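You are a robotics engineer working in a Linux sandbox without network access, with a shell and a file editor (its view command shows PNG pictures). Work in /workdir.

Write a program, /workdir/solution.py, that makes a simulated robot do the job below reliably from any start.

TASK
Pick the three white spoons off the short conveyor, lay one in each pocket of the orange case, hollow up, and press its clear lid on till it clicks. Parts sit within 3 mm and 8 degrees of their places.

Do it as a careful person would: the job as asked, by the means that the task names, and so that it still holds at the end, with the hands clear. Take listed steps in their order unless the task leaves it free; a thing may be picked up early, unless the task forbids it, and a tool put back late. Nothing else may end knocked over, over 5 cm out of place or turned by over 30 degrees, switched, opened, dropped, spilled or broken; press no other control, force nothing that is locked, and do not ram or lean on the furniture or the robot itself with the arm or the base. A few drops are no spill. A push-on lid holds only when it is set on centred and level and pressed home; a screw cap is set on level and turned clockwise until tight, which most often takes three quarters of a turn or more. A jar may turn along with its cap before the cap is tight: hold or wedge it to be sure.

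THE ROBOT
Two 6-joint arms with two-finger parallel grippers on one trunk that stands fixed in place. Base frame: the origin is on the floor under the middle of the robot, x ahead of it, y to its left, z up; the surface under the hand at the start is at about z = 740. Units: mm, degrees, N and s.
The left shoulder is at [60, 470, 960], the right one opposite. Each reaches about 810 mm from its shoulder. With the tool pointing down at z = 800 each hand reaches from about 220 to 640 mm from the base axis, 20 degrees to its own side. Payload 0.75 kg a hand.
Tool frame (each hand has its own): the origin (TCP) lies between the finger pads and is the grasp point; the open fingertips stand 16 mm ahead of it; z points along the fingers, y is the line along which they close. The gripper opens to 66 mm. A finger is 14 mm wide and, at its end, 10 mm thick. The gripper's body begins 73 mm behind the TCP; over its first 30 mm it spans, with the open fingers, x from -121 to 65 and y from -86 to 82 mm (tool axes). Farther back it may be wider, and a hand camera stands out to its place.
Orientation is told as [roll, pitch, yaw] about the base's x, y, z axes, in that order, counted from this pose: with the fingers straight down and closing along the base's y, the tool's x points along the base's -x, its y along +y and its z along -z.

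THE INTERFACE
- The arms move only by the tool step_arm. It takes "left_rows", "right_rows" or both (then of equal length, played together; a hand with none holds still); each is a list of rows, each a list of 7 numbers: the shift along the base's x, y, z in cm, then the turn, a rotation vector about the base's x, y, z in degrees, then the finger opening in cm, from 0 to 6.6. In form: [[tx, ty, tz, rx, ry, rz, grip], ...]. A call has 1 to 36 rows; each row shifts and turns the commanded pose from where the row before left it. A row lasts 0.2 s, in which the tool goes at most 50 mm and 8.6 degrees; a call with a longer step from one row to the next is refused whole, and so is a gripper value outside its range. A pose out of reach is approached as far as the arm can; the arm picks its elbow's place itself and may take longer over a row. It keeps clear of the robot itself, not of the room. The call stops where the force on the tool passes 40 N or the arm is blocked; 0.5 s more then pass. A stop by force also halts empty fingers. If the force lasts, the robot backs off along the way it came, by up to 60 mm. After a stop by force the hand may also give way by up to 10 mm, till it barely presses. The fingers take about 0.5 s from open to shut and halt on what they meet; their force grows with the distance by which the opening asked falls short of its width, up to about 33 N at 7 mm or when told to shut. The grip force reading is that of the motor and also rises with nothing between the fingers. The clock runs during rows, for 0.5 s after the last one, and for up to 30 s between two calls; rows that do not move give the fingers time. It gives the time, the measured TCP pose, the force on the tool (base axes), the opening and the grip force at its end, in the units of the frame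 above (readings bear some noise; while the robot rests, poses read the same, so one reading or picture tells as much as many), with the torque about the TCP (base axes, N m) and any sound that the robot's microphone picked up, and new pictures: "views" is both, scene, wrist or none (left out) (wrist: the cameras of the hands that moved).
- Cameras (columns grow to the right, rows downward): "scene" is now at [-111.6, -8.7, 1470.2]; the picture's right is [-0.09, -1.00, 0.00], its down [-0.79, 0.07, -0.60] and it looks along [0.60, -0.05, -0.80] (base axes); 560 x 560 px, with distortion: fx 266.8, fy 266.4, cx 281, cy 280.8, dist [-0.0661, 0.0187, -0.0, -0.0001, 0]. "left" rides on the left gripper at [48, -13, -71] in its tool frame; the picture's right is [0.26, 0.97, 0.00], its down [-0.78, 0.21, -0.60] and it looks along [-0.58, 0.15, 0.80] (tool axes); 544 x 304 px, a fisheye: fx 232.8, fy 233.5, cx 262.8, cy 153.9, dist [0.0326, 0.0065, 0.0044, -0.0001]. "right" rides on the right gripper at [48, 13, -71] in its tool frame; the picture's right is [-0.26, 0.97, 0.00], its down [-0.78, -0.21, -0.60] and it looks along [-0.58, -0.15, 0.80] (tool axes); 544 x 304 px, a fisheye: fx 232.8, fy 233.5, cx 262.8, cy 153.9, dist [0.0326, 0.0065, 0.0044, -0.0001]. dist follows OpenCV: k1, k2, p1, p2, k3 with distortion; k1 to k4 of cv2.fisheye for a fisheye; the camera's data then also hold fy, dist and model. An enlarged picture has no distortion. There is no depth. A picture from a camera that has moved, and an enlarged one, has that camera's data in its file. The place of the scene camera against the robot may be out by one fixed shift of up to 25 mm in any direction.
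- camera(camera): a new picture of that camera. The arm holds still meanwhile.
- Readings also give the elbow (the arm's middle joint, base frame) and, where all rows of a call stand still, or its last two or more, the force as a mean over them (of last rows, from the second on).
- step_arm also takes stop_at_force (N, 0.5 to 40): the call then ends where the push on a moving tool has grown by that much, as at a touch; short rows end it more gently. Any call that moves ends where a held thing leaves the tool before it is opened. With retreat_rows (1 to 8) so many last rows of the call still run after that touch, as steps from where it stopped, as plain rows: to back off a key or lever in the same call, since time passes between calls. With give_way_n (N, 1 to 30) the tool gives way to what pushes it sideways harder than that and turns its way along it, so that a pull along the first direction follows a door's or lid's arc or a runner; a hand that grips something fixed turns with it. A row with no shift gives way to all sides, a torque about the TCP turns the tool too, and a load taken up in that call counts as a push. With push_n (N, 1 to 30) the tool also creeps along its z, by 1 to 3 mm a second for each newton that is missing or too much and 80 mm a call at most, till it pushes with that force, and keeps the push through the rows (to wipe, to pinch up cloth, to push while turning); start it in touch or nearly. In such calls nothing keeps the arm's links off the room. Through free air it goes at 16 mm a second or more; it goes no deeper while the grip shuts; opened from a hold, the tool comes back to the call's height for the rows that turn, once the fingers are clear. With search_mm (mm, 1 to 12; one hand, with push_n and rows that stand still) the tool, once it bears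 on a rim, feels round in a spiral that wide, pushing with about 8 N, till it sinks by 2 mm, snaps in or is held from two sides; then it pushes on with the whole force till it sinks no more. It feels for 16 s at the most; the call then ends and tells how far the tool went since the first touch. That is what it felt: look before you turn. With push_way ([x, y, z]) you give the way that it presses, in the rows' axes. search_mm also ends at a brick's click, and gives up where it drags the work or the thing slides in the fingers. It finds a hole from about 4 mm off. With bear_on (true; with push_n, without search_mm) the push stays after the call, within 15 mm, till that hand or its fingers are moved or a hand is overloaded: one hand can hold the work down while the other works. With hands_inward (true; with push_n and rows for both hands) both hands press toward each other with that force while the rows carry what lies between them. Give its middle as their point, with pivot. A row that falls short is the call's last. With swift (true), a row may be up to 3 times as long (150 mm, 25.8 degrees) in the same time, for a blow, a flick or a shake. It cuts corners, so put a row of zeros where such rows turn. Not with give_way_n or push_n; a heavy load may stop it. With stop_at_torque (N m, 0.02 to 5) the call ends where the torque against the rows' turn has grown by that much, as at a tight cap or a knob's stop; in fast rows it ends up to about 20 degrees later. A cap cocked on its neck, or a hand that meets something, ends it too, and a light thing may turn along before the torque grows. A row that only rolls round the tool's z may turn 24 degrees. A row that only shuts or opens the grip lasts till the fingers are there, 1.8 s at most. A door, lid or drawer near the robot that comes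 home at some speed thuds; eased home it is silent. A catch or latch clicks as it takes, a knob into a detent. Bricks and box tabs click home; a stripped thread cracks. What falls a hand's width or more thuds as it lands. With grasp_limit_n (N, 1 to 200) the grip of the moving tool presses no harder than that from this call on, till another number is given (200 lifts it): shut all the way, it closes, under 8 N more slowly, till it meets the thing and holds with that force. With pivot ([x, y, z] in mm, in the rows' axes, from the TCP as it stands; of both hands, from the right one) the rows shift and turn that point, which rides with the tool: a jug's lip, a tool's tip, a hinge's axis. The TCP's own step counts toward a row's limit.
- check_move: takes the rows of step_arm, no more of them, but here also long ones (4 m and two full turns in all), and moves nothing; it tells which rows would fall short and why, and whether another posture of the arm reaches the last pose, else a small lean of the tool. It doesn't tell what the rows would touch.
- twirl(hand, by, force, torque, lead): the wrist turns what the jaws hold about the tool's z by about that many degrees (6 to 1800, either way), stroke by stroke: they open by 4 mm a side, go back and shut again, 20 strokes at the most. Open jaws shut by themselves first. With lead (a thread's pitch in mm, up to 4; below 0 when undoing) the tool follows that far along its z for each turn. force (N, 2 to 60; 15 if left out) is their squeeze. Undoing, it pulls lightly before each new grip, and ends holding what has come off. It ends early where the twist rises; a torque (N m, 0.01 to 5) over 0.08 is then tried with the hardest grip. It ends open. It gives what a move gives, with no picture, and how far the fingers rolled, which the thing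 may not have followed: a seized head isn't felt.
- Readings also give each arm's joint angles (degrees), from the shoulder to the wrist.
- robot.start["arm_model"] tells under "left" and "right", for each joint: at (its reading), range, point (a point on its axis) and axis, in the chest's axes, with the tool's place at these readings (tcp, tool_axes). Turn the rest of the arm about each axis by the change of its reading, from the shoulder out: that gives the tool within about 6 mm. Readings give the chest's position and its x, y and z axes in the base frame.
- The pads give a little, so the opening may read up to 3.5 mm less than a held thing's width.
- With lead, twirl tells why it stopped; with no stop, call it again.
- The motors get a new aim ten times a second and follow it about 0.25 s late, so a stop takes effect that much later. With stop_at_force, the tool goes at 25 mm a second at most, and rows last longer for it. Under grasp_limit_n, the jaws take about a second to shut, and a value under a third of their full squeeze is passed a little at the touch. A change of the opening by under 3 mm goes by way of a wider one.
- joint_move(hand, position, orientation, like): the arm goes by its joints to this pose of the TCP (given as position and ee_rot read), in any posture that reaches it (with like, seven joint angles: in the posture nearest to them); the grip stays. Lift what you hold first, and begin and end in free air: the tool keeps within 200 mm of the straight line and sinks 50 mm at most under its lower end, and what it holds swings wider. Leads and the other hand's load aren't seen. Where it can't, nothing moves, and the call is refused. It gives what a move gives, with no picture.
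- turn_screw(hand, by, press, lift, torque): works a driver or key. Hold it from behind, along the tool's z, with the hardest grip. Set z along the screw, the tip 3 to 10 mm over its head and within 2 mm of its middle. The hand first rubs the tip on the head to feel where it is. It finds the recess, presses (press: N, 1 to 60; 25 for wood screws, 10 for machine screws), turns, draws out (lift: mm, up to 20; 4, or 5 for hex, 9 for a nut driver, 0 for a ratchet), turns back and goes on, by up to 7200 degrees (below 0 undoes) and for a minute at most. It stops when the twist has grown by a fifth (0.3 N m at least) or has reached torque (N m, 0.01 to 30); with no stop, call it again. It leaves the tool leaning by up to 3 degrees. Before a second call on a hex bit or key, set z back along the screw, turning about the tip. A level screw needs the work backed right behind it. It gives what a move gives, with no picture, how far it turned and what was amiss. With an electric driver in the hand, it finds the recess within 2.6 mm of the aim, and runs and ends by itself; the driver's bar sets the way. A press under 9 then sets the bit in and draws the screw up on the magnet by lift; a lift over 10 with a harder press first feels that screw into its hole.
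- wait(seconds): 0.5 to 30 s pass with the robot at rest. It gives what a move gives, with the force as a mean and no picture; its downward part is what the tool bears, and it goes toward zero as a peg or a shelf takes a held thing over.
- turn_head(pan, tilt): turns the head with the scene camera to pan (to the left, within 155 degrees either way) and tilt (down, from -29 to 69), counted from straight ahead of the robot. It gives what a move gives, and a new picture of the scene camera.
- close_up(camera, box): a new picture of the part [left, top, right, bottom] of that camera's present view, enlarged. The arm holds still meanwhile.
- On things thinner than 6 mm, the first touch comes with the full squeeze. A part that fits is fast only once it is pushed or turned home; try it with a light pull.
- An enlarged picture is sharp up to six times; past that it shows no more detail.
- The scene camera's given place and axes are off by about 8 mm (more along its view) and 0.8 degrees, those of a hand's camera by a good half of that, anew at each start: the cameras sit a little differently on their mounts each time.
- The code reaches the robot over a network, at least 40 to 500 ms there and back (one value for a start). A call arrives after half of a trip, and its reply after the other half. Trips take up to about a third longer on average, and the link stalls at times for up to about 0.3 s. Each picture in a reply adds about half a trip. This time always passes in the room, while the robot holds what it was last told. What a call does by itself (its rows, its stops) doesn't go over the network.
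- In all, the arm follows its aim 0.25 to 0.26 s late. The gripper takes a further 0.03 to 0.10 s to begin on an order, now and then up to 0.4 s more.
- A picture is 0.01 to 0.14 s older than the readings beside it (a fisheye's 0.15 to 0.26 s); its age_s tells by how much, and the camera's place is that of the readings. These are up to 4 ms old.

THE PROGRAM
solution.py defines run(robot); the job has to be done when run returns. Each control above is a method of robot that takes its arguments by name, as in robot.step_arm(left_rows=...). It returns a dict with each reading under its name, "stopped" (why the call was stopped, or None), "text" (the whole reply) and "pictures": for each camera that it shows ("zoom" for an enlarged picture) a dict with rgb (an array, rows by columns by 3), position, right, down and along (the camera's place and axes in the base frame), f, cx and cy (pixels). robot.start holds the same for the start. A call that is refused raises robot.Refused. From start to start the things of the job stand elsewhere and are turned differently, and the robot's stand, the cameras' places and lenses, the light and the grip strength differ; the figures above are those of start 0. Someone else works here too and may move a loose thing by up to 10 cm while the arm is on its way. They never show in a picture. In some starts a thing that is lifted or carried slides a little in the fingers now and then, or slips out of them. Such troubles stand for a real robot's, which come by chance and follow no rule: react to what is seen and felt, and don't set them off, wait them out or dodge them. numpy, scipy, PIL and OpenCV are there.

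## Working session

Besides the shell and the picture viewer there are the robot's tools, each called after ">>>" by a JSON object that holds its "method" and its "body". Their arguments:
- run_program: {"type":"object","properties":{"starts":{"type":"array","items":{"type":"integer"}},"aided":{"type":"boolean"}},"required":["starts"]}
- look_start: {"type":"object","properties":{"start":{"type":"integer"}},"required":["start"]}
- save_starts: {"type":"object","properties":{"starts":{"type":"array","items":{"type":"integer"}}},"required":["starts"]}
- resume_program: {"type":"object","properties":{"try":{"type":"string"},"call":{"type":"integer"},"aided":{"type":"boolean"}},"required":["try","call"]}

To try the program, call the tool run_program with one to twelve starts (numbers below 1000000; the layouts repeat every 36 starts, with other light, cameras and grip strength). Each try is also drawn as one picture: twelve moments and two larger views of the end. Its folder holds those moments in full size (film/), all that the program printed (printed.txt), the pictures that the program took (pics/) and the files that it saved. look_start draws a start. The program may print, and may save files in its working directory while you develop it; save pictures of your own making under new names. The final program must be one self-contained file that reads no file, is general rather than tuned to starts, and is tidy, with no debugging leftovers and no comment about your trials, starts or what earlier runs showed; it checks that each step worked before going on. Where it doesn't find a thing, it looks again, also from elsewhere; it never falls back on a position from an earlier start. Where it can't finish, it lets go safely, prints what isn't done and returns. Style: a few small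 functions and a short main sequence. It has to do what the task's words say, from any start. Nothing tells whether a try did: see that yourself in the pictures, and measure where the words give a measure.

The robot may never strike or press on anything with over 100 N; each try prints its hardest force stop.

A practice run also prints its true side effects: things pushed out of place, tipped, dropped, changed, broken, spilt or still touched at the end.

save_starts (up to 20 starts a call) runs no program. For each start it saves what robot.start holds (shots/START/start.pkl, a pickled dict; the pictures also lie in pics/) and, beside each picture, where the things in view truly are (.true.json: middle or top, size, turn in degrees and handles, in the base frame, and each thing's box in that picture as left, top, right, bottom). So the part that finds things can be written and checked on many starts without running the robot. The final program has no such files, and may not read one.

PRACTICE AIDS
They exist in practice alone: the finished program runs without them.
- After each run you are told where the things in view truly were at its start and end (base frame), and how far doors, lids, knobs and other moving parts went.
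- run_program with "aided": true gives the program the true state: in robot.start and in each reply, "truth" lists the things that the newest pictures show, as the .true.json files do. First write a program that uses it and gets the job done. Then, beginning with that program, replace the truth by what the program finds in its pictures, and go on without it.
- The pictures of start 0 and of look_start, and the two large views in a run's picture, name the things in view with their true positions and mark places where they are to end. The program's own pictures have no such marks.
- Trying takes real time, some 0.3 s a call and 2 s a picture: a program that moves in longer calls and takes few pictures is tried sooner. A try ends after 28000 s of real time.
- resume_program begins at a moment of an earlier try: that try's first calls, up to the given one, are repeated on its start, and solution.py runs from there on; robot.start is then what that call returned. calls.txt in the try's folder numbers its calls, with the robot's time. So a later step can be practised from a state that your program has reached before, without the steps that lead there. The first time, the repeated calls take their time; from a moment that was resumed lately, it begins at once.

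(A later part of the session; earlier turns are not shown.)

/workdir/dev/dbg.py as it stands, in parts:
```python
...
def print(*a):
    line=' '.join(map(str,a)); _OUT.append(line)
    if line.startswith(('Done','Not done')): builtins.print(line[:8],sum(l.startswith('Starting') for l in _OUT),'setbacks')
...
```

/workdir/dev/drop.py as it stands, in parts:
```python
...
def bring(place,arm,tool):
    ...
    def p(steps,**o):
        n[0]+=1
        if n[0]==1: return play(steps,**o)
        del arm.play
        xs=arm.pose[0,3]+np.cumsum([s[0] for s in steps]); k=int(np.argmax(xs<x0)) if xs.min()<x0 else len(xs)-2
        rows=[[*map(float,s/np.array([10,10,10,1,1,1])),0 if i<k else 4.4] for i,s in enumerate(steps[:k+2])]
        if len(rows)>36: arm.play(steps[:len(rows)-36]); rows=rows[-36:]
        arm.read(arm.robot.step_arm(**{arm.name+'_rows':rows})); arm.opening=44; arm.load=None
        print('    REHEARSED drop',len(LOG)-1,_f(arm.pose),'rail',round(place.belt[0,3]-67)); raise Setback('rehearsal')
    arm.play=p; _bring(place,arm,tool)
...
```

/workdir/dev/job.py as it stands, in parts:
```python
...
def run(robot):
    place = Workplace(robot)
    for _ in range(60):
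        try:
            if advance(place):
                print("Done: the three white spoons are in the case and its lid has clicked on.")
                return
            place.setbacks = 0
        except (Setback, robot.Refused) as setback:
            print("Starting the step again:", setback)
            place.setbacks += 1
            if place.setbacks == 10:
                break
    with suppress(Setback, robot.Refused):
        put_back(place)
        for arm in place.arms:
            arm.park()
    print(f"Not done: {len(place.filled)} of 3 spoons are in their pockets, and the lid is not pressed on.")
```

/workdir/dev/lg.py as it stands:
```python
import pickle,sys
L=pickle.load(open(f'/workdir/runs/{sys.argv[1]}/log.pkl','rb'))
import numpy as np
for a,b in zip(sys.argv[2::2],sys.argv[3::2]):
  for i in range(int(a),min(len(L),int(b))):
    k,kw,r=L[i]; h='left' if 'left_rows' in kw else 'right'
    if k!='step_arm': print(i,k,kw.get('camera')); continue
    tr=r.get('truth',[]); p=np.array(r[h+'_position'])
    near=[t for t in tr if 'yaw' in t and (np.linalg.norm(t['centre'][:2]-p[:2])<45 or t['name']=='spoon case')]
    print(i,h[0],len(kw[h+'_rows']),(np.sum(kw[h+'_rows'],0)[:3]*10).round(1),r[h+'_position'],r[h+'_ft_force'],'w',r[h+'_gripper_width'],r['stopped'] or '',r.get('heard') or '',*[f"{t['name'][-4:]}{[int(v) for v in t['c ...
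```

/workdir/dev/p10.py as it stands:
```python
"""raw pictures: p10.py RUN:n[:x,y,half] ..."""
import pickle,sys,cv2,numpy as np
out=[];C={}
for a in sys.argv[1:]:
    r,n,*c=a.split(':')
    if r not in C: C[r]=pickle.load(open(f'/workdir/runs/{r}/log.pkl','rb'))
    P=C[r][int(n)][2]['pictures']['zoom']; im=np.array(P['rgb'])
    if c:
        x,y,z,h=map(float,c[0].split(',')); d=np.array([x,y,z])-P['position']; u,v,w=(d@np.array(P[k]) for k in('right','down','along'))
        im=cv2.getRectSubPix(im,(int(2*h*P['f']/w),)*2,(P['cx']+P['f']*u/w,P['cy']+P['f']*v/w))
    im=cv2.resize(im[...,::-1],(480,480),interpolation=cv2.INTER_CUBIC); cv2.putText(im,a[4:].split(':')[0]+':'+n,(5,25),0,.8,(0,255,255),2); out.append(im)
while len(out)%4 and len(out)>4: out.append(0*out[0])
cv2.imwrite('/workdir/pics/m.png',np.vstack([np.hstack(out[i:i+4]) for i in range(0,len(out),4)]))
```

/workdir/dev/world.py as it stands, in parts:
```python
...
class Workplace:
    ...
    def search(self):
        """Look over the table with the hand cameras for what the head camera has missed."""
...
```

```bash
cd /workdir/dev; cat > k.py <<'E'
"""k.py RUNPREFIX: one line per step"""
import sys,glob,re
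for f in sorted(glob.glob(f'/workdir/runs/{sys.argv[1]}*/dbg.txt')):
    print('==',f.split('/')[-2]); show=0
    for l in open(f):
        l=l.strip()
        if l.startswith('REHEARSED'): print(' DROP',l[15:].split(' y')[0],l.split(')')[-1]); show=1
        elif l.startswith('survey'):
            m=re.match(r'survey (\d+) .*?(\[.*?\]) (set\(\)|\{.*?\})(.*)',l); t=re.search(r'tilts (.*)',l)[1].replace('.0','').replace(' ','')
            if show: print('  s',m[1],m[2].replace(' ',''),m[3],'UP'*('UPT' in l),t if t!='[]' else '')
        elif l.startswith('plan') and show: print('    ',re.sub(r' cost.*?from \((\d+).\d (-?\d+).*?\) lean.* to \((\d+).\d (-?\d+).*\)',r' \1,\2>\3,\4',l[5:]))
        elif l.startswith('slid') and show: print('    ',re.sub(r' r-?\d.*?\)',')',l))
        elif l.startswith('Starting') and 'rehearsal' not in l: print('     !',l[25:75]); show=1
        elif l.startswith(('Done','Not')): print(' ',l[:30])
E
python3 k.py 043
```

```text
== 043_start92
 DROP 55 (400.4 224.1 860.6  rail 427
  s 59 [(484,-97,810,-66),(496,-13,810,160),(395,196,740,-82)] set()  
     59 spoon left 496,-12>325,188 1
 DROP 71 (395.6 92.6 868.2  rail 427
  s 75 [(484,-97,810,-66),(396,196,740,-83)] set()  [((109,24,144),180)]
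     75 spoon right 484,-96>306,-5 None
 DROP 85 (370.8 -27.0 856.3  rail 427
  s 90 [(396,196,740,-83),(384,-31,740,-63)] set()  [((109,24,144),180)]
     90 spoon left 384,-31>325,248 2
  s 120 [(396,196,740,-83)] {2}  [((109,24,144),180)]
     slid 126 left (397.0 150.1 758.7 y-88.8) [ 0. 48.  0.] 0.0
  s 131 [(391,236,740,-83)] {2}  [((109,24,144),180)]
     slid 138 left (392.7 233.5 765.2 y104.4) [-28.  104.3   0. ] 3.5
  s 143 [(362,334,740,-84)] {2}  [((109,24,144),180)]
     143 spoon left 362,333>318,188 1
  s 174 [] {1, 2}  [((109,24,144),180)]
     slid 191 left (409.5 182.3 782.8 y15.0) [-60.9 -16.3   0. ] 3.5
  s 197 [] {1, 2}  [((109,24,144),180)]
     slid 213 right (407.7 -182.2 781.6 y180.0) [-33.   0.   0.] 3.5
  s 218 [] {1, 2}  [((109,24,144),180)]
     slid 237 right (407.9 -182.0 781.6 y-165.0) [-89.8 -24.1   0. ] 3.5
  s 242 [] {1, 2}  [((109,24,144),180)]
     ! no hand reaches the thing that has to be slid
  s 255 [] {1, 2}  [((109,24,144),180)]
     265 upturned spoon right 352,-268>502,-140 542
     ! a thing is no longer where it was
  s 271 [] {1, 2}  [((109,24,144),180)]
     ! no hand reaches the thing that has to be slid
  s 284 [] {1, 2}  [((109,24,144),180)]
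     294 upturned spoon right 352,-268>502,-140 542
     ! a thing is no longer where it was
  s 300 [] {1, 2}  [((109,24,144),180)]
     ! no hand reaches the thing that has to be slid
  s 313 [] {1, 2}  [((109,24,144),180)]
     ! no hand reaches the thing that has to be slid
  s 326 [] {1, 2}  [((109,24,144),180)]
     ! no hand reaches the thing that has to be slid
  s 339 [] {1, 2}  [((109,24,144),180)]
     ! no hand reaches the thing that has to be slid
  s 352 [] {1, 2}  [((109,24,144),180)]
     slid 371 right (381.5 -260.5 775.9 y-165.0) [-31.9  -8.5   0. ] 0.0
  s 376 [] {1, 2}  [((109,24,144),180)]
     386 upturned spoon right 352,-268>502,-140 542
     ! a thing is no longer where it was
  s 392 [] {1, 2}  [((109,24,144),180)]
     402 upturned spoon left 458,246>513,197 703
     ! a thing is no longer where it was
  s 408 [] {1, 2}  [((109,24,144),180)]
     418 upturned spoon left 534,301>514,175 65
     ! a thing is no longer where it was
  Not done: cut
== 043_start93
     ! a thing is no longer where it was
  s 49 [(536,-65,810,98),(551,90,810,0),(531,-164,810,47)] set()  
     49 spoon right 530,-164>402,12 2
 DROP 61 (450.4 -31.6 865.3  rail 465
  s 65 [(536,-65,810,98),(552,90,810,0),(410,-42,740,-169)] set()  
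     65 spoon right 535,-64>402,12 2
 DROP 74 (423.6 -1.7 867.3  rail 465
  s 78 [(552,90,810,0),(410,-42,740,-169),(396,-7,757,-107)] set() UP [((404,-6,763),164)]
     78 upturned spoon left 395,-6>539,190 878
     ! stopped in row 2 (left hand): the held thing left 
  s 92 [(551,90,810,0),(410,-42,740,-169),(404,-12,757,-99)] set() UP [((412,-12,762),165)]
     92 upturned spoon left 403,-12>551,175 879
     ! stopped in row 4 (left hand): the held thing left 
  s 109 [(551,90,810,0),(411,-42,740,-170),(403,-11,757,-90)] set() UP [((412,-11,762),166)]
     109 upturned spoon left 403,-11>539,190 878
     ! stopped in row 4 (left hand): the held thing left 
  s 123 [(551,90,810,0),(411,-42,740,-170)] set()  [((411,-12,762),166)]
     slid 131 left (594.4 79.8 830.2 y-15.1) [-31.9   8.5   0. ] 0.0
  s 137 [(528,85,809,22),(411,-42,740,-170),(403,-12,757,-92)] set() UP [((411,-12,762),166)]
     137 upturned spoon left 402,-12>551,175 821
     ! stopped in row 4 (left hand): the held thing left 
  s 150 [(528,85,809,22),(410,-43,740,-170)] set()  [((409,-14,762),165)]
     slid 161 left (543.4 62.1 829.9 y-60.2) [-16.5  28.6   0. ] 0.0
  s 166 [(512,103,809,38),(411,-42,740,-170)] set()  [((409,-14,762),165)]
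     166 spoon left 512,103>406,130 0
 DROP 175 (409.6 129.5 863.4  rail 465
  s 180 [(410,-43,740,-170),(405,96,757,-84)] set() UP [((409,-14,762),165),((413,97,762),167)]
     180 upturned spoon left 405,95>551,175 574
     ! stopped in row 3 (left hand): the held thing left 
  s 197 [(411,-42,740,-170),(402,93,757,-83)] set() UP [((410,-15,762),165),((410,94,762),165)]
     197 upturned spoon left 402,93>551,175 574
     ! the fingers missed the upturned spoon
  s 214 [(411,-42,740,-169),(407,83,757,-101)] set() UP [((414,-15,762),165),((415,84,762),167)]
     214 upturned spoon left 406,83>539,190 478
     ! the fingers missed the upturned spoon
  s 230 [(411,-43,740,-172),(408,73,757,-93),(407,-17,757,-89)] set() UP [((415,-17,762),166),((418,73,758),180)]
     230 upturned spoon left 408,72>551,175 574
     ! something holds the fingers up
  s 243 [(411,-44,740,-174),(408,72,757,-92),(407,-18,757,-89)] set() UP [((416,-18,762),166),((418,73,758),180)]
     slid 252 left (431.4 36.7 775.9 y121.6) [-39.   67.5   0. ] 0.0
  s 257 [(412,-45,740,-174),(397,25,740,-94),(382,117,757,-92)] set() UP [((391,119,758),179),((394,25,762),167)]
     slid 266 left (344.6 76.9 777.8 y1.0) [-44.6  -0.8  -0.1] 3.5
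  s 272 [(411,-45,741,-174),(342,23,757,-102),(349,115,757,-98)] set() UP [((349,23,762),167),((357,116,758),180)]
     272 upturned spoon left 342,22>551,175 574
     ! stopped in row 3 (left hand): the held thing left 
  s 286 [(411,-45,741,-174),(342,20,757,-104),(349,114,757,-98)] set() UP [((349,19,762),167),((357,116,758),180)]
     286 upturned spoon left 342,19>539,190 478
     ! stopped in row 10 (left hand): the held thing left
  s 302 [(411,-45,741,-174),(419,69,740,-48),(349,114,757,-98)] set() UP [((357,116,758),180),((427,69,744),180)]
     slid 310 left (418.5 62.2 766.2 y45.1) [23.3 23.3  0. ] 3.5
  s 315 [(411,-45,741,-174),(435,87,740,-47),(349,114,757,-98)] set() UP [((357,116,758),180),((443,88,744),180)]
     ! stopped in row 13 (left hand): the force on the to
  s 327 [(411,-45,741,-174),(435,87,740,-47),(349,114,757,-98)] set() UP [((357,116,758),180),((443,88,744),180)]
     ! stopped in row 12 (left hand): the force on the to
  s 338 [(411,-45,741,-174),(435,87,740,-47),(349,114,757,-98)] set() UP [((357,116,758),180),((443,88,744),180)]
     slid 345 left (437.1 127.3 758.7 y88.0) [ -0. -33.   0.] 0.0
  Not done: cut
== 043_start94
 DROP 64 (323.2 130.2 859.3  rail 380
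  s 69 [(451,-9,809,-14),(455,-84,810,-75),(315,178,740,148)] set() UP [((308,180,744),180)]
     69 upturned spoon left 315,178>414,190 None
     ! the fingers missed the upturned spoon
  s 86 [(451,-9,809,-14),(455,-84,810,-75),(315,178,740,149)] set() UP [((308,181,744),180)]
     86 upturned spoon left 315,178>414,190 None
  s 103 [(451,-9,809,-14),(455,-84,810,-75),(411,193,810,89)] set() UP [((406,196,814),180)]
     103 upturned spoon left 411,192>455,162 3
  s 119 [(461,197,810,-110),(451,-9,809,-14),(455,-84,810,-75)] set()  
     119 spoon left 461,197>259,124 0
 DROP 128 (346.2 134.4 857.7  rail 380
  s 133 [(451,-9,809,-14),(348,137,740,-41),(455,-84,810,-75)] set()  
     133 spoon right 454,-84>261,4 2
 DROP 145 (327.9 -13.9 855.1  rail 379
  s 150 [(348,-14,740,-57),(451,-9,809,-14),(348,137,740,-41)] set()  
     150 spoon left 450,-9>438,160 None
  s 169 [(434,158,810,-15),(348,-14,740,-57),(348,137,740,-41)] set()  
     169 spoon left 434,158>259,124 0
  s 193 [(348,-14,740,-57),(348,137,740,-41)] {0}  
     slid 199 right (349.3 -20.0 765.2 y-152.8) [-28.6 -16.5   0. ] 3.5
  s 204 [(348,137,740,-41),(329,-24,740,-57)] {0}  
     204 spoon right 328,-24>261,4 1
     ! something holds the fingers up
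  s 217 [(348,137,740,-41),(329,-24,740,-57)] {0}  
     217 spoon right 328,-24>261,4 1
     ! something holds the fingers up
  s 230 [(348,137,740,-41),(329,-24,740,-57)] {0}  
     slid 236 left (349.8 137.9 765.9 y133.3) [-23.3  23.3   0. ] 3.5
  s 241 [(330,157,740,-41),(329,-24,740,-57)] {0}  
     241 spoon left 329,157>260,64 0
  s 269 [(329,-24,740,-57)] {0, 1}  
     slid 276 right (353.9 -13.5 759.9 y-152.5) [-28.6 -16.5   0. ] 0.0
  s 281 [(312,-36,739,-78)] {0, 1}  [((306,-36,746),28)]
     281 spoon right 312,-36>257,4 0
     ! the fingers missed the spoon
  s 298 [(299,-34,740,-79)] {0, 1}  
     298 spoon left 299,-33>414,-20 None
  s 315 [(410,-17,810,-87)] {0, 1}  
     315 spoon right 410,-16>236,8 0
  s 344 [(242,7,757,174)] {0, 1}  
     344 spoon right 242,7>426,-110 None
     ! a thing is no longer where it was
  s 353 [(242,7,757,174)] {0, 1}  
     353 spoon right 242,7>426,-110 None
     ! a thing is no longer where it was
  s 362 [(242,7,757,174)] {0, 1}  
     362 spoon right 242,7>426,-110 None
     ! a thing is no longer where it was
  s 370 [(242,7,757,174)] {0, 1}  
     370 spoon right 242,7>426,-110 None
     ! a thing is no longer where it was
  Not done: cut
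== 043_start95
     ! a thing is no longer where it was
  s 48 [(505,250,810,-17),(500,-11,810,24),(543,80,810,34)] set()  
     48 spoon left 504,250>354,275 0
 DROP 57 (363.7 275.2 863.0  rail 426
  s 61 [(500,-11,810,24),(543,80,810,34),(372,285,757,13)] set() UP [((365,286,764),169)]
     61 upturned spoon left 371,284>485,130 None
     ! stopped in row 4 (left hand): the held thing left 
  s 74 [(500,-11,810,24),(543,80,810,34),(371,291,757,27)] set() UP [((363,292,765),168)]
     74 upturned spoon left 371,290>485,130 None
     ! the fingers missed the upturned spoon
  s 87 [(500,-11,810,24),(543,80,810,34),(356,297,757,64)] set() UP [((349,299,762),167)]
     87 upturned spoon left 355,296>512,137 120
     ! stopped in row 2 (left hand): the held thing left 
  s 102 [(500,-11,810,24),(543,80,810,34),(381,339,740,32)] set() UP [((375,341,744),180)]
     slid 111 left (383.5 340.6 764.2 y-106.3) [ 8.5 31.9  0. ] 3.5
  s 116 [(500,-11,810,24),(543,80,810,34),(391,362,740,32)] set() UP [((385,364,744),180)]
     116 upturned spoon left 391,361>513,130 122
     ! stopped in row 3 (left hand): the held thing left 
  s 131 [(500,-11,810,24),(543,80,810,34),(393,361,740,33)] set() UP [((387,364,744),180)]
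     131 upturned spoon left 393,361>513,130 122
     ! stopped in row 6 (left hand): the held thing left 
  s 146 [(500,-11,810,24),(543,80,810,34),(402,361,740,18)] set() UP [((398,364,744),180)]
     146 upturned spoon left 402,360>513,130 56
     ! stopped in row 3 (left hand): the held thing left 
  s 160 [(500,-11,810,24),(543,80,810,34)] set()  [((398,364,744),180)]
     160 spoon right 499,-11>461,10 None
     ! stopped in row 7 (right hand): the held thing left
  s 178 [(517,-3,810,17),(543,80,810,34)] set()  [((398,364,744),180)]
     178 spoon right 517,-2>461,25 None
  s 199 [(458,27,810,92),(543,80,810,34)] set()  [((398,364,744),180)]
     199 spoon left 457,27>357,267 0
 DROP 208 (374.4 250.2 868.6  rail 426
  s 212 [(391,216,757,11),(543,80,810,34)] set()  [((384,217,765),13),((398,364,744),180)]
     212 spoon left 391,215>356,267 0
     ! the fingers missed the spoon
  s 225 [(543,80,810,34),(352,199,757,0)] set()  [((398,364,744),180)]
     225 spoon left 352,199>353,263 0
  s 248 [(543,80,810,34)] {0}  [((398,364,744),180)]
     slid 258 left (582.1 71.1 830.1 y-15.7) [-60.9  16.3   0. ] 0.0
  s 264 [(501,83,810,79)] {0}  [((398,364,744),180)]
     264 spoon left 501,82>354,203 0
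 DROP 276 (413.1 160.1 864.8  rail 426
  s 280 [(300,61,740,40)] {0}  [((398,364,744),180)]
     slid 286 left (340.2 82.5 759.5 y-150.3) [-28.6 -16.5   0. ] 0.0
  s 291 [(275,46,740,37)] {0}  [((398,364,744),180)]
     291 spoon left 275,46>354,203 0
  s 314 [] {0, 1}  [((398,364,744),180)]
     324 upturned spoon left 405,361>513,130 80
     ! stopped in row 3 (left hand): the held thing left 
  s 338 [(405,360,740,18)] {0, 1} UP [((400,363,744),180)]
     338 upturned spoon left 404,359>513,130 80
     ! stopped in row 3 (left hand): the held thing left 
  s 352 [(405,360,740,20)] {0, 1} UP [((400,364,744),180)]
     352 upturned spoon left 404,360>513,130 80
     ! stopped in row 3 (left hand): the held thing left 
  s 367 [(405,361,740,21)] {0, 1} UP [((401,364,744),180)]
     367 upturned spoon left 405,360>537,130 323
     ! stopped in row 3 (left hand): the held thing left 
  Not done: cut
== 043_start96
     ! a thing is no longer where it was
  s 48 [(539,-112,810,93),(524,12,810,168),(539,168,810,-159)] set()  
     48 spoon left 538,167>386,220 0
 DROP 61 (491.7 176.1 867.6  rail 474
  s 65 [(539,-112,810,93),(504,181,810,-107),(524,13,810,167)] set()  
     65 spoon left 503,180>386,220 0
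 DROP 73 (458.1 192.9 865.5  rail 474
  s 77 [(417,193,757,43),(539,-112,810,93),(524,12,810,167)] set()  
     77 spoon left 416,193>386,220 0
  s 104 [(539,-112,810,93),(524,12,810,168)] {0}  
     104 spoon right 539,-111>340,10 None
 DROP 115 (415.5 -18.8 843.1  rail 474
  s 120 [(524,12,810,167),(438,-24,757,92)] {0} UP [((442,-28,758),180)]
     120 upturned spoon right 438,-24>508,-125 None
     ! something holds the fingers up
  s 132 [(524,13,810,167),(438,-24,757,92)] {0} UP [((442,-28,758),180)]
     132 upturned spoon right 438,-24>508,-125 None
     ! something holds the fingers up
  s 144 [(523,13,811,167),(438,-24,757,92)] {0} UP [((442,-28,758),180)]
     ! something holds the fingers up
  s 155 [(524,13,810,167),(438,-24,757,92)] {0} UP [((442,-28,758),180)]
     155 upturned spoon right 438,-24>508,-125 None
     ! something holds the fingers up
  s 167 [(524,13,810,167),(438,-24,757,92)] {0} UP [((442,-28,758),180)]
     167 upturned spoon right 438,-24>508,-125 None
     ! something holds the fingers up
  s 179 [(524,12,810,167),(438,-24,757,92)] {0} UP [((442,-28,758),180)]
     ! something holds the fingers up
  s 190 [(524,12,810,167)] {0}  [((442,-28,758),180)]
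     190 spoon left 524,12>520,160 None
  s 209 [(518,160,810,180)] {0}  [((442,-28,758),180)]
     209 spoon left 518,159>395,161 0
  s 236 [] {0, 1}  [((442,-28,758),180)]
     ! the case, the lid or a white spoon is not to be se
  s 249 [] {0, 1}  [((442,-28,758),180)]
     ! the case, the lid or a white spoon is not to be se
  s 262 [] {0, 1}  [((442,-28,758),180)]
     ! the case, the lid or a white spoon is not to be se
  s 275 [] {0, 1}  [((442,-28,758),180)]
     ! something holds the fingers up
  s 298 [] {0, 1}  [((448,-34,758),180)]
     slid 315 right (443.6 -34.8 782.6 y-148.4) [-41.6 -24.    0. ] 3.5
  s 320 [(412,-49,757,102)] {0, 1} UP [((416,-52,758),180)]
     320 upturned spoon right 411,-48>585,-140 529
     ! something holds the fingers up
  s 332 [(415,-44,757,101)] {0, 1} UP [((420,-47,758),180)]
     332 upturned spoon right 415,-43>549,-140 810
     ! something holds the fingers up
  s 344 [(416,-41,758,104)] {0, 1} UP [((420,-45,758),180)]
     slid 355 right (446.4 -38.5 776.6 y12.8) [-46.4 -12.4   0. ] 0.0
  s 361 [(416,-41,757,101)] {0, 1} UP [((420,-45,758),180)]
     361 upturned spoon right 415,-41>585,-140 931
     ! something holds the fingers up
  Not done: cut
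== 043_start97
 DROP 52 (428.9 220.5 865.4  rail 424
  s 57 [(488,-29,810,-113),(500,-123,811,-155),(470,241,811,-165)] set()  
     57 spoon left 469,241>349,202 2
 DROP 65 (397.5 210.9 867.2  rail 424
  s 70 [(488,-29,810,-113),(500,-123,811,-155),(351,222,757,105)] set()  [((350,227,759),6)]
     70 spoon left 350,221>349,202 2
     ! something holds the fingers up
  s 83 [(488,-29,810,-113),(500,-123,810,-155),(351,222,757,108)] set()  [((350,227,759),6)]
     83 spoon left 350,221>349,201 2
     ! something holds the fingers up
  s 96 [(488,-29,810,-113),(351,222,757,107),(500,-123,811,-155)] set()  [((350,227,759),6)]
     96 spoon left 350,221>349,201 2
     ! the fingers missed the spoon
  s 111 [(350,219,757,98),(488,-29,810,-114),(500,-123,811,-155)] set()  [((349,224,759),16)]
     111 spoon left 350,218>345,200 2
     ! the fingers missed the spoon
  s 126 [(488,-29,810,-114),(500,-123,810,-155),(352,214,757,101)] set()  [((352,219,759),9)]
     126 spoon left 352,214>349,196 2
     ! something holds the fingers up
  s 139 [(488,-29,810,-113),(500,-123,810,-155),(352,214,757,101)] set()  [((352,219,759),9)]
     139 spoon left 352,214>349,196 2
     ! the fingers missed the spoon
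  s 154 [(488,-29,810,-113),(500,-123,811,-155),(366,227,740,68)] set() UP [((353,215,759),6)]
     slid 161 left (349.3 165.1 770.9 y-1.2) [-50.9   1.1  -0.1] 0.0
  s 167 [(488,-29,810,-113),(500,-123,811,-155),(299,210,757,117)] set()  [((297,214,758),1)]
     167 spoon left 299,209>304,193 2
     ! something holds the fingers up
  s 180 [(488,-29,810,-113),(500,-123,810,-155),(300,209,757,117)] set()  [((298,214,758),1)]
     180 spoon left 299,209>305,193 2
     ! something holds the fingers up
  s 193 [(488,-29,810,-113),(500,-123,811,-155),(301,208,757,112)] set()  [((299,213,758),1)]
     193 spoon left 300,207>306,192 2
     ! the fingers missed the spoon
  s 208 [(298,202,757,113),(488,-29,810,-113),(500,-123,811,-155)] set()  [((296,207,759),9)]
     208 spoon left 298,202>299,186 2
     ! the fingers missed the spoon
  s 223 [(488,-29,810,-113),(299,201,757,110),(500,-123,811,-155)] set()  [((297,205,759),22)]
     223 spoon left 299,200>297,184 2
     ! something holds the fingers up
  s 236 [(300,200,757,110),(488,-29,810,-113),(500,-123,811,-155)] set()  [((298,205,759),22)]
     236 spoon left 299,200>298,184 2
     ! something holds the fingers up
  s 249 [(488,-29,810,-113),(500,-123,811,-155),(300,192,757,116)] set()  [((298,196,759),6)]
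     249 spoon left 300,191>302,178 2
     ! something holds the fingers up
  s 262 [(488,-29,810,-113),(500,-123,810,-155),(300,192,757,116)] set()  [((298,196,759),6)]
     262 spoon left 300,191>302,178 2
     ! the fingers missed the spoon
  s 277 [(488,-29,810,-113),(300,188,757,112),(500,-123,811,-155)] set()  [((298,192,759),15)]
     277 spoon left 300,187>299,173 2
     ! the fingers missed the spoon
  s 292 [(302,184,757,113),(488,-29,810,-113),(500,-123,810,-155)] set()  [((300,188,759),13)]
     292 spoon left 302,183>301,170 2
     ! something holds the fingers up
  Not done: 0 of 3 spoons are in
```

```bash
cd /workdir/dev; grep -h "TEST\|LIFTED\|FAIL (" ../runs/035_start77/dbg.txt | cut -c1-230; echo; for r in 043_start95 043_start94 036_start77 043_start96; do grep -A7 "^plan .* upturned" ../runs/$r/dbg.txt | grep "^plan\|gripped\|settle\|^  #" | sed 's/ cost.*lean/ lean/; s/ to (.*//; s/stopped in //; s/(left hand).*//; s/^ *//' | tr '\n' ' ' | sed 's/plan/\nplan/g' | cut -c1-190 | head -12; echo; done
```

```text
TEST (3.5, 2, 0, 9, 7) [0.5 1. ] [ 1.4 -3.2 -1.4] [2.4, -1.8, 2.3] [ 1.4 -1.8 -1.7] w 32.9 true [521.0, 115.0, 814.0] y1.0 t180 -> true [522.0, 114.0, 814.0] y-5.0 t179
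   LIFTED 32.5 true [518.0, 116.0, 818.0] y-4.0 t179
TEST (3.5, 2, 0, 3, 7) [0.5 1. ] [ 2.6 -1.2 -1.5] [1.7, -1.6, 6.2] [ 2.9  1.  -1.8] w 33.4 true [521.0, 117.0, 814.0] y-5.0 t180 -> true [521.0, 118.0, 814.0] y-4.0 t180
   LIFTED 33.4 true [516.0, 115.0, 819.0] y-5.0 t180
TEST (3.5, 2, -10, 9, 7) [0.  9.5] [ 3.6 -1.2 -1.4] [0.7, -0.2, 3.1] [ 3.6 -0.2 -1.2] w 31.6 true [519.0, 117.0, 814.0] y-4.0 t180 -> true [519.0, 117.0, 814.0] y-4.0 t180
   FAIL (3.5, 2, -10, 9, 7) stopped in row 2 (left hand): the held thing left the tool; the commanded pose is now the measured one
TEST (-26, 1, 0, 3, 0) [0.  0.5] [0.2 0.6 0.1] [1.1, -0.6, 2.6] [ 0.   2.7 -0.6] w 26.2 true [516.0, 117.0, 814.0] y-5.0 t180 -> true [516.0, 117.0, 814.0] y-5.0 t180
   LIFTED 13.4 true [516.0, 116.0, 815.0] y-3.0 t180
TEST (-26, 1, -30, 3, 0) [0.  9.5] [-0.6  0.1  0.1] [-5.2, 6.6, 2.1] [-0.8 -1.2  0.3] w 13.3 true [519.0, 114.0, 814.0] y-3.0 t180 -> true [519.0, 114.0, 814.0] y0.0 t180
   LIFTED 13.3 true [520.0, 114.0, 821.0] y-1.0 t179
TEST (-26, 2, -30, 3, 6) [0.  9.5] [ 1.8 -1.  -1.6] [-0.5, -1.2, 4.1] [ 1.9  0.5 -1.9] w 38.6 true [522.0, 114.0, 814.0] y-1.0 t180 -> true [522.0, 114.0, 814.0] y-1.0 t180
   LIFTED 0.2 true [578.0, 113.0, 814.0] y0.0 t180
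   FAIL (-5, 4, 0, 3, 0) something holds the fingers up
TEST (-5, 4, -30, 3, 0) [0.1 9.5] [ 0.1  0.5 -0.1] [-8.3, 6.9, 1.8] [ 2.7 -0.9  1.6] w 12.2 true [578.0, 113.0, 814.0] y0.0 t180 -> true [578.0, 112.0, 814.0] y1.0 t180
   FAIL (-5, 4, -30, 3, 0) stopped in row 2 (left hand): the held thing left the tool; the commanded pose is now the measured one
   FAIL (-26, 1, 0, 9, 0) something holds the fingers up
   FAIL (3.5, 2, 0, 9, 7) something holds the fingers up
TEST (3.5, 2, -20, 9, 7) [0.1 9.5] [ 0.4 -1.  -1.9] [-8.9, 7.7, 6.0] [ 2.   0.1 -1.7] w 30.9 true [576.0, 113.0, 814.0] y0.0 t180 -> true [581.0, 113.0, 814.0] y5.0 t179
   FAIL (3.5, 2, -20, 9, 7) stopped in row 2 (left hand): the held thing left the tool; the commanded pose is now the measured one
   FAIL (3.5, 2, 0, 30, 7) something holds the fingers up


plan 61 upturned spoon left lean 10 roll 0 settle 66 1 [-0.5 -0.2 -0.4  0.1 -0.1  0.3] [-2.0, 0.6, 2.7] gripped 67 14.7 3.2 # 68 235.7 row 4  
plan 74 upturned spoon left lean 10 roll 0 settle 79 1 [-0.8 -0.2  0.5  0.2 -0.1  0.4] [1.9, -0.6, 3.6] 
plan 87 upturned spoon left lean 30 roll 0 settle 96 5 [-0.2 -0.4  2.4 -0.1  0.3 -0.1] [-1.9, -1.9, 6.5] # 97 337.4 row 2  
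plan 116 upturned spoon left lean 20 roll 0 settle 123 3 [-0.9  0.3 -0.2  0.2 -0.3  0.3] [-7.5, 4.2, 8.7] gripped 124 14.2 3.1 # 125 440.4 row 3  
plan 131 upturned spoon left lean 20 roll 0 settle 138 3 [-1.  -0.1 -0.   0.  -0.  -0.2] [-8.7, 1.9, 8.5] gripped 139 14.2 5.2 # 140 495.4 row 6  
plan 146 upturned spoon left lean 20 roll 0 settle 151 1 [ 0.2 -0.2 -0.   0.  -0.  -0.2] [-3.7, 1.4, 3.5] gripped 152 14.4 2.8 # 153 546.1 row 3  
plan 324 upturned spoon left lean 20 roll 0 settle 329 1 [-0.5  0.2 -0.1 -0.   0.1 -0.1] [-4.0, 1.5, 3.9] gripped 330 13.9 2.8 # 331 1186.6 row 3  
plan 338 upturned spoon left lean 20 roll 0 settle 343 1 [ 0.5  0.2  0.1  0.1  0.2 -0.1] [-4.3, 1.5, 4.0] gripped 344 14.3 4.6 # 345 1244.8 row 3  
plan 352 upturned spoon left lean 20 roll 0 settle 358 2 [ 0.6 -0.3 -0.6 -0.   0.1  0.1] [-4.0, 0.7, 1.6] gripped 359 14.8 2.6 # 360 1303.3 row 3  
plan 367 upturned spoon left lean -20 roll 0 settle 372 1 [-0.4 -0.1 -0.1  0.2  0.1 -0.2] [-3.8, 0.6, 4.3] gripped 373 13.9 4.3 # 374 1354.9 row 3  


plan 69 upturned spoon left lean -0 roll 0 settle 78 5 [ 1.4  0.  -0.5 -0.1 -0.3 -0.3] [3.1, -2.5, -3.3] 
plan 86 upturned spoon left lean -10 roll 0 settle 92 2 [-0.1 -0.4  0.1  0.1 -0.   0.1] [-4.4, 4.6, 1.9] gripped 93 15.4 5.2 
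plan 103 upturned spoon left lean 30 roll 0 settle 108 1 [ 0.5  0.2  0.9 -0.1 -0.5  0.2] [2.0, -2.9, 1.5] gripped 109 13.4 4.8 
plan 119 spoon left lean -0 roll 0 


plan 5 upturned spoon left lean 30 roll 0 settle 12 3 [-0.3  1.1 -1.1  0.3 -0.   0.1] [-3.8, 5.3, 2.5] gripped 13 13.9 2.6 settle 18 1 [-1.1  0.9 -0.6  0.1  0.  -0.2] [-1.6, 1.1, 2.9] 


plan 120 upturned spoon right lean -0 roll 0 settle 126 2 [ 2.   1.3 15.3  0.5 -0.6 -0.5] [3.2, 5.8, 2.6] 
plan 132 upturned spoon right lean -0 roll 0 settle 138 2 [ 1.3  0.7 12.1  0.4 -0.4 -0.1] [-0.6, -0.1, 0.1] settle 149 2 [-2.   6.7 10.7  0.7 -0.4  0.2] [-0.8, 1.5, 0.3] 
plan 155 upturned spoon right lean -0 roll 0 settle 161 2 [ 1.1  0.8 11.7  0.6 -0.7 -0.4] [5.4, 7.9, 3.0] 
plan 167 upturned spoon right lean -0 roll 0 settle 173 2 [ 1.   1.9 11.7  0.6 -0.7 -0.2] [1.6, 2.4, 2.2] settle 184 2 [-2.4  6.   9.6  0.7 -0.3  0.5] [2.1, 4.5, -2.4] 
plan 320 upturned spoon right lean -20 roll 0 settle 326 2 [ 3.5  5.  15.5  0.9 -0.8  0.2] [3.5, 2.3, -2.2] 
plan 332 upturned spoon right lean 20 roll 0 settle 338 2 [ 3.1  1.2 17.1  0.4 -0.8 -0.4] [1.3, 0.8, -1.0] settle 353 5 [ 0.6 -0.2 -0.5 -0.1  0.1 -0.3] [9.1, 11.7, -3.6] 
plan 361 upturned spoon right lean -20 roll 0 settle 367 2 [ 4.2  3.1 15.5  0.7 -0.8 -0.1] [5.5, 4.7, -3.0] 
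```

```bash
cd /workdir/dev; grep -A6 "^plan 116 \|^plan 146 " ../runs/043_start95/dbg.txt | cut -c1-170; python3 lg.py 043_start95 120 126 | cut -c1-200; python3 p10.py 043_start95:120:385,364,744,45 043_start95:78:363,292,765,55 043_start93:82:404,-6,763,55 043_start97:74:350,227,759,55
```

```text
plan 116 upturned spoon left cost 0.2 from (391.4 361.7 739.7 y31.7 r0.0 p0.0) lean 20 roll 0 to (513.3 130.0 843.5 y-0.0 r0.0 p-80.0) 122
    118 long spoon (390.9 362.3 739.7 y30.2 r0.0 p0.0) d [-0.5  0.6  0.  -1.5] 0.87 true [385.0, 364.0, 744.0] y31.0 t180
    120 long spoon (390.7 362.2 739.6 y30.5 r-1.1 p1.0) d [-0.2 -0.1 -0.2  0.3] 0.88 true [385.0, 364.0, 744.0] y31.0 t180
      settle 123 3 [-0.9  0.3 -0.2  0.2 -0.3  0.3] [-7.5, 4.2, 8.7]
    gripped 124 14.2 3.1
  # 125 440.4 stopped in row 3 (left hand): the held thing left the tool; the commanded pose is now the  
Starting the step again: stopped in row 3 (left hand): the held thing left the tool; the commanded pose is now the measured one
--
plan 146 upturned spoon left cost 1.7 from (402.2 360.7 740.4 y18.1 r0.0 p0.0) lean 20 roll 0 to (513.3 130.0 843.5 y-0.0 r0.0 p-80.0) 56
    148 long spoon (403.7 362.0 740.4 y17.5 r0.0 p0.0) d [ 1.5  1.2  0.  -0.6] 0.83 true [398.0, 364.0, 744.0] y18.0 t180
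    150 long spoon (402.9 361.9 740.0 y17.5 r0.0 p0.0) d [-0.8 -0.  -0.5  0.1] 0.90 true [398.0, 364.0, 744.0] y18.0 t180
      settle 151 1 [ 0.2 -0.2 -0.   0.  -0.  -0.2] [-3.7, 1.4, 3.5]
    gripped 152 14.4 2.8
  # 153 546.1 stopped in row 3 (left hand): the held thing left the tool; the commanded pose is now the  
Starting the step again: stopped in row 3 (left hand): the held thing left the tool; the commanded pose is now the measured one
120 close_up left
121 l 3 [  2.5   0.5 -19. ] [361.1, 355.5, 758.4] [-2.8, 1.3, 3.4] w 29.8   case[352, 209, 750] -90 t0 poon[385, 364, 744] 31 t180
122 l 2 [ 0.9 -2.8  0.1] [361.6, 355.4, 758.2] [-6.0, 4.1, 6.7] w 29.7   case[352, 209, 750] -90 t0 poon[385, 364, 744] 31 t180
123 l 2 [ 1.3 -0.9  0.2] [362.4, 354.7, 758.3] [-7.5, 4.2, 8.7] w 29.6   case[352, 209, 750] -90 t0 poon[385, 364, 744] 31 t180
124 l 2 [0. 0. 0.] [365.9, 352.6, 758.6] [-1.1, 0.6, 2.7] w 14.2   case[352, 209, 750] -90 t0 poon[388, 363, 745] 33 t179
125 l 10 [  0.7  -2.8 104. ] [366.2, 351.2, 773.8] [-1.6, 0.3, 3.0] w 0.1 stopped in row 3 (left hand): the held thing left the tool; the commanded pose is now the measured one  case[352, 209, 750] -9
```

View /workdir/pics/m.png

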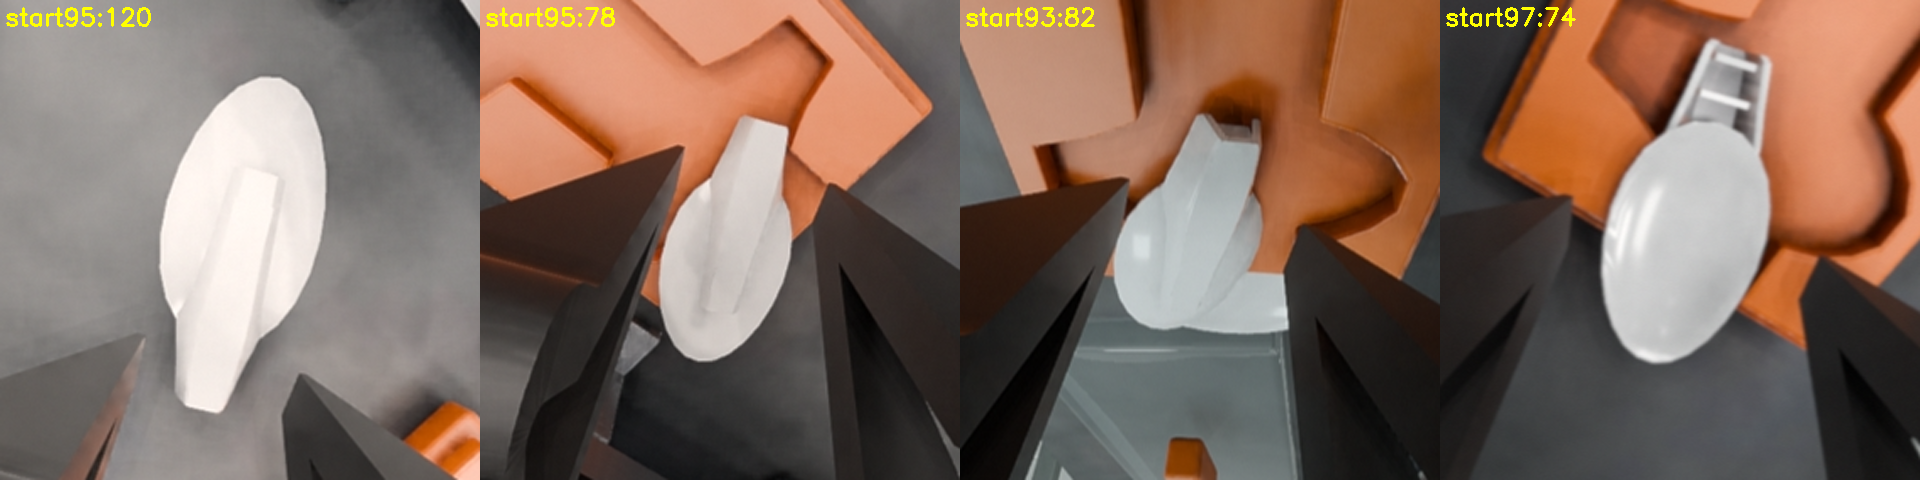

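```bash
cd /workdir; ls; ls dev; cat dev/build.sh; wc -l dev/geo.py dev/see.py dev/arm.py dev/world.py dev/job.py
```

```text
dev
pics
runs
shots
solution.py
start0
X.pkl
arm.py
b.sh
ba1.py
build.sh
c1.py
c2.py
cal.py
calib_data.py
calib_model.py
casefit.py
common.py
core.py
core_old.py
dbg.py
drop.py
dyn.py
e1.py
e10.py
e11.py
e12.py
e13.py
e14.py
e2.py
e3.py
e4.py
e5.py
e6.py
e7.py
e8.py
e9.py
ed.py
env.py
fingfit.py
fingfit2.py
fingfit3.py
flip.py
geo.py
j.py
job.py
k.py
k1.py
k2.py
k3.py
k4.py
k5.py
k6.py
k7.py
k8.py
k9.py
lg.py
lidfit.py
mont.py
mv.py
old
p1.py
p10.py
p11.py
p2.py
p3.py
p4.py
p5.py
p6.py
p7.py
p8.py
p9.py
ps.py
q1.py
q2.py
q3.py
q4.py
q5.py
q6.py
q7.py
q8.py
q9.py
reach.py
rel.py
res.py
rp.py
see.py
sh.py
shapefit.py
spoonfit.py
spy.py
st.py
stress.py
sv.py
t1.py
t10.py
t11.py
t12.py
t13.py
t14.py
t15.py
t16.py
t17.py
t18.py
t2.py
t3.py
t4.py
t5.py
t6.py
t7.py
t8.py
t9.py
v31
v37
vis.py
world.py
x1.py
x2.py
x3.py
x4.py
cd /workdir; if [ "$1" = final ]; then cat dev/{geo,see,arm,world,job}.py > solution.py; elif [ -n "$1" ]; then cat dev/{geo,see,arm,world,job,dbg,$1}.py > solution.py; else cat dev/{geo,see,arm,world,job,dbg}.py > solution.py; fi; python3 -c "import runpy;runpy.run_path('solution.py')"; wc -l solution.py
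   98 dev/geo.py
  228 dev/see.py
  129 dev/arm.py
  249 dev/world.py
  367 dev/job.py
 1071 total
```

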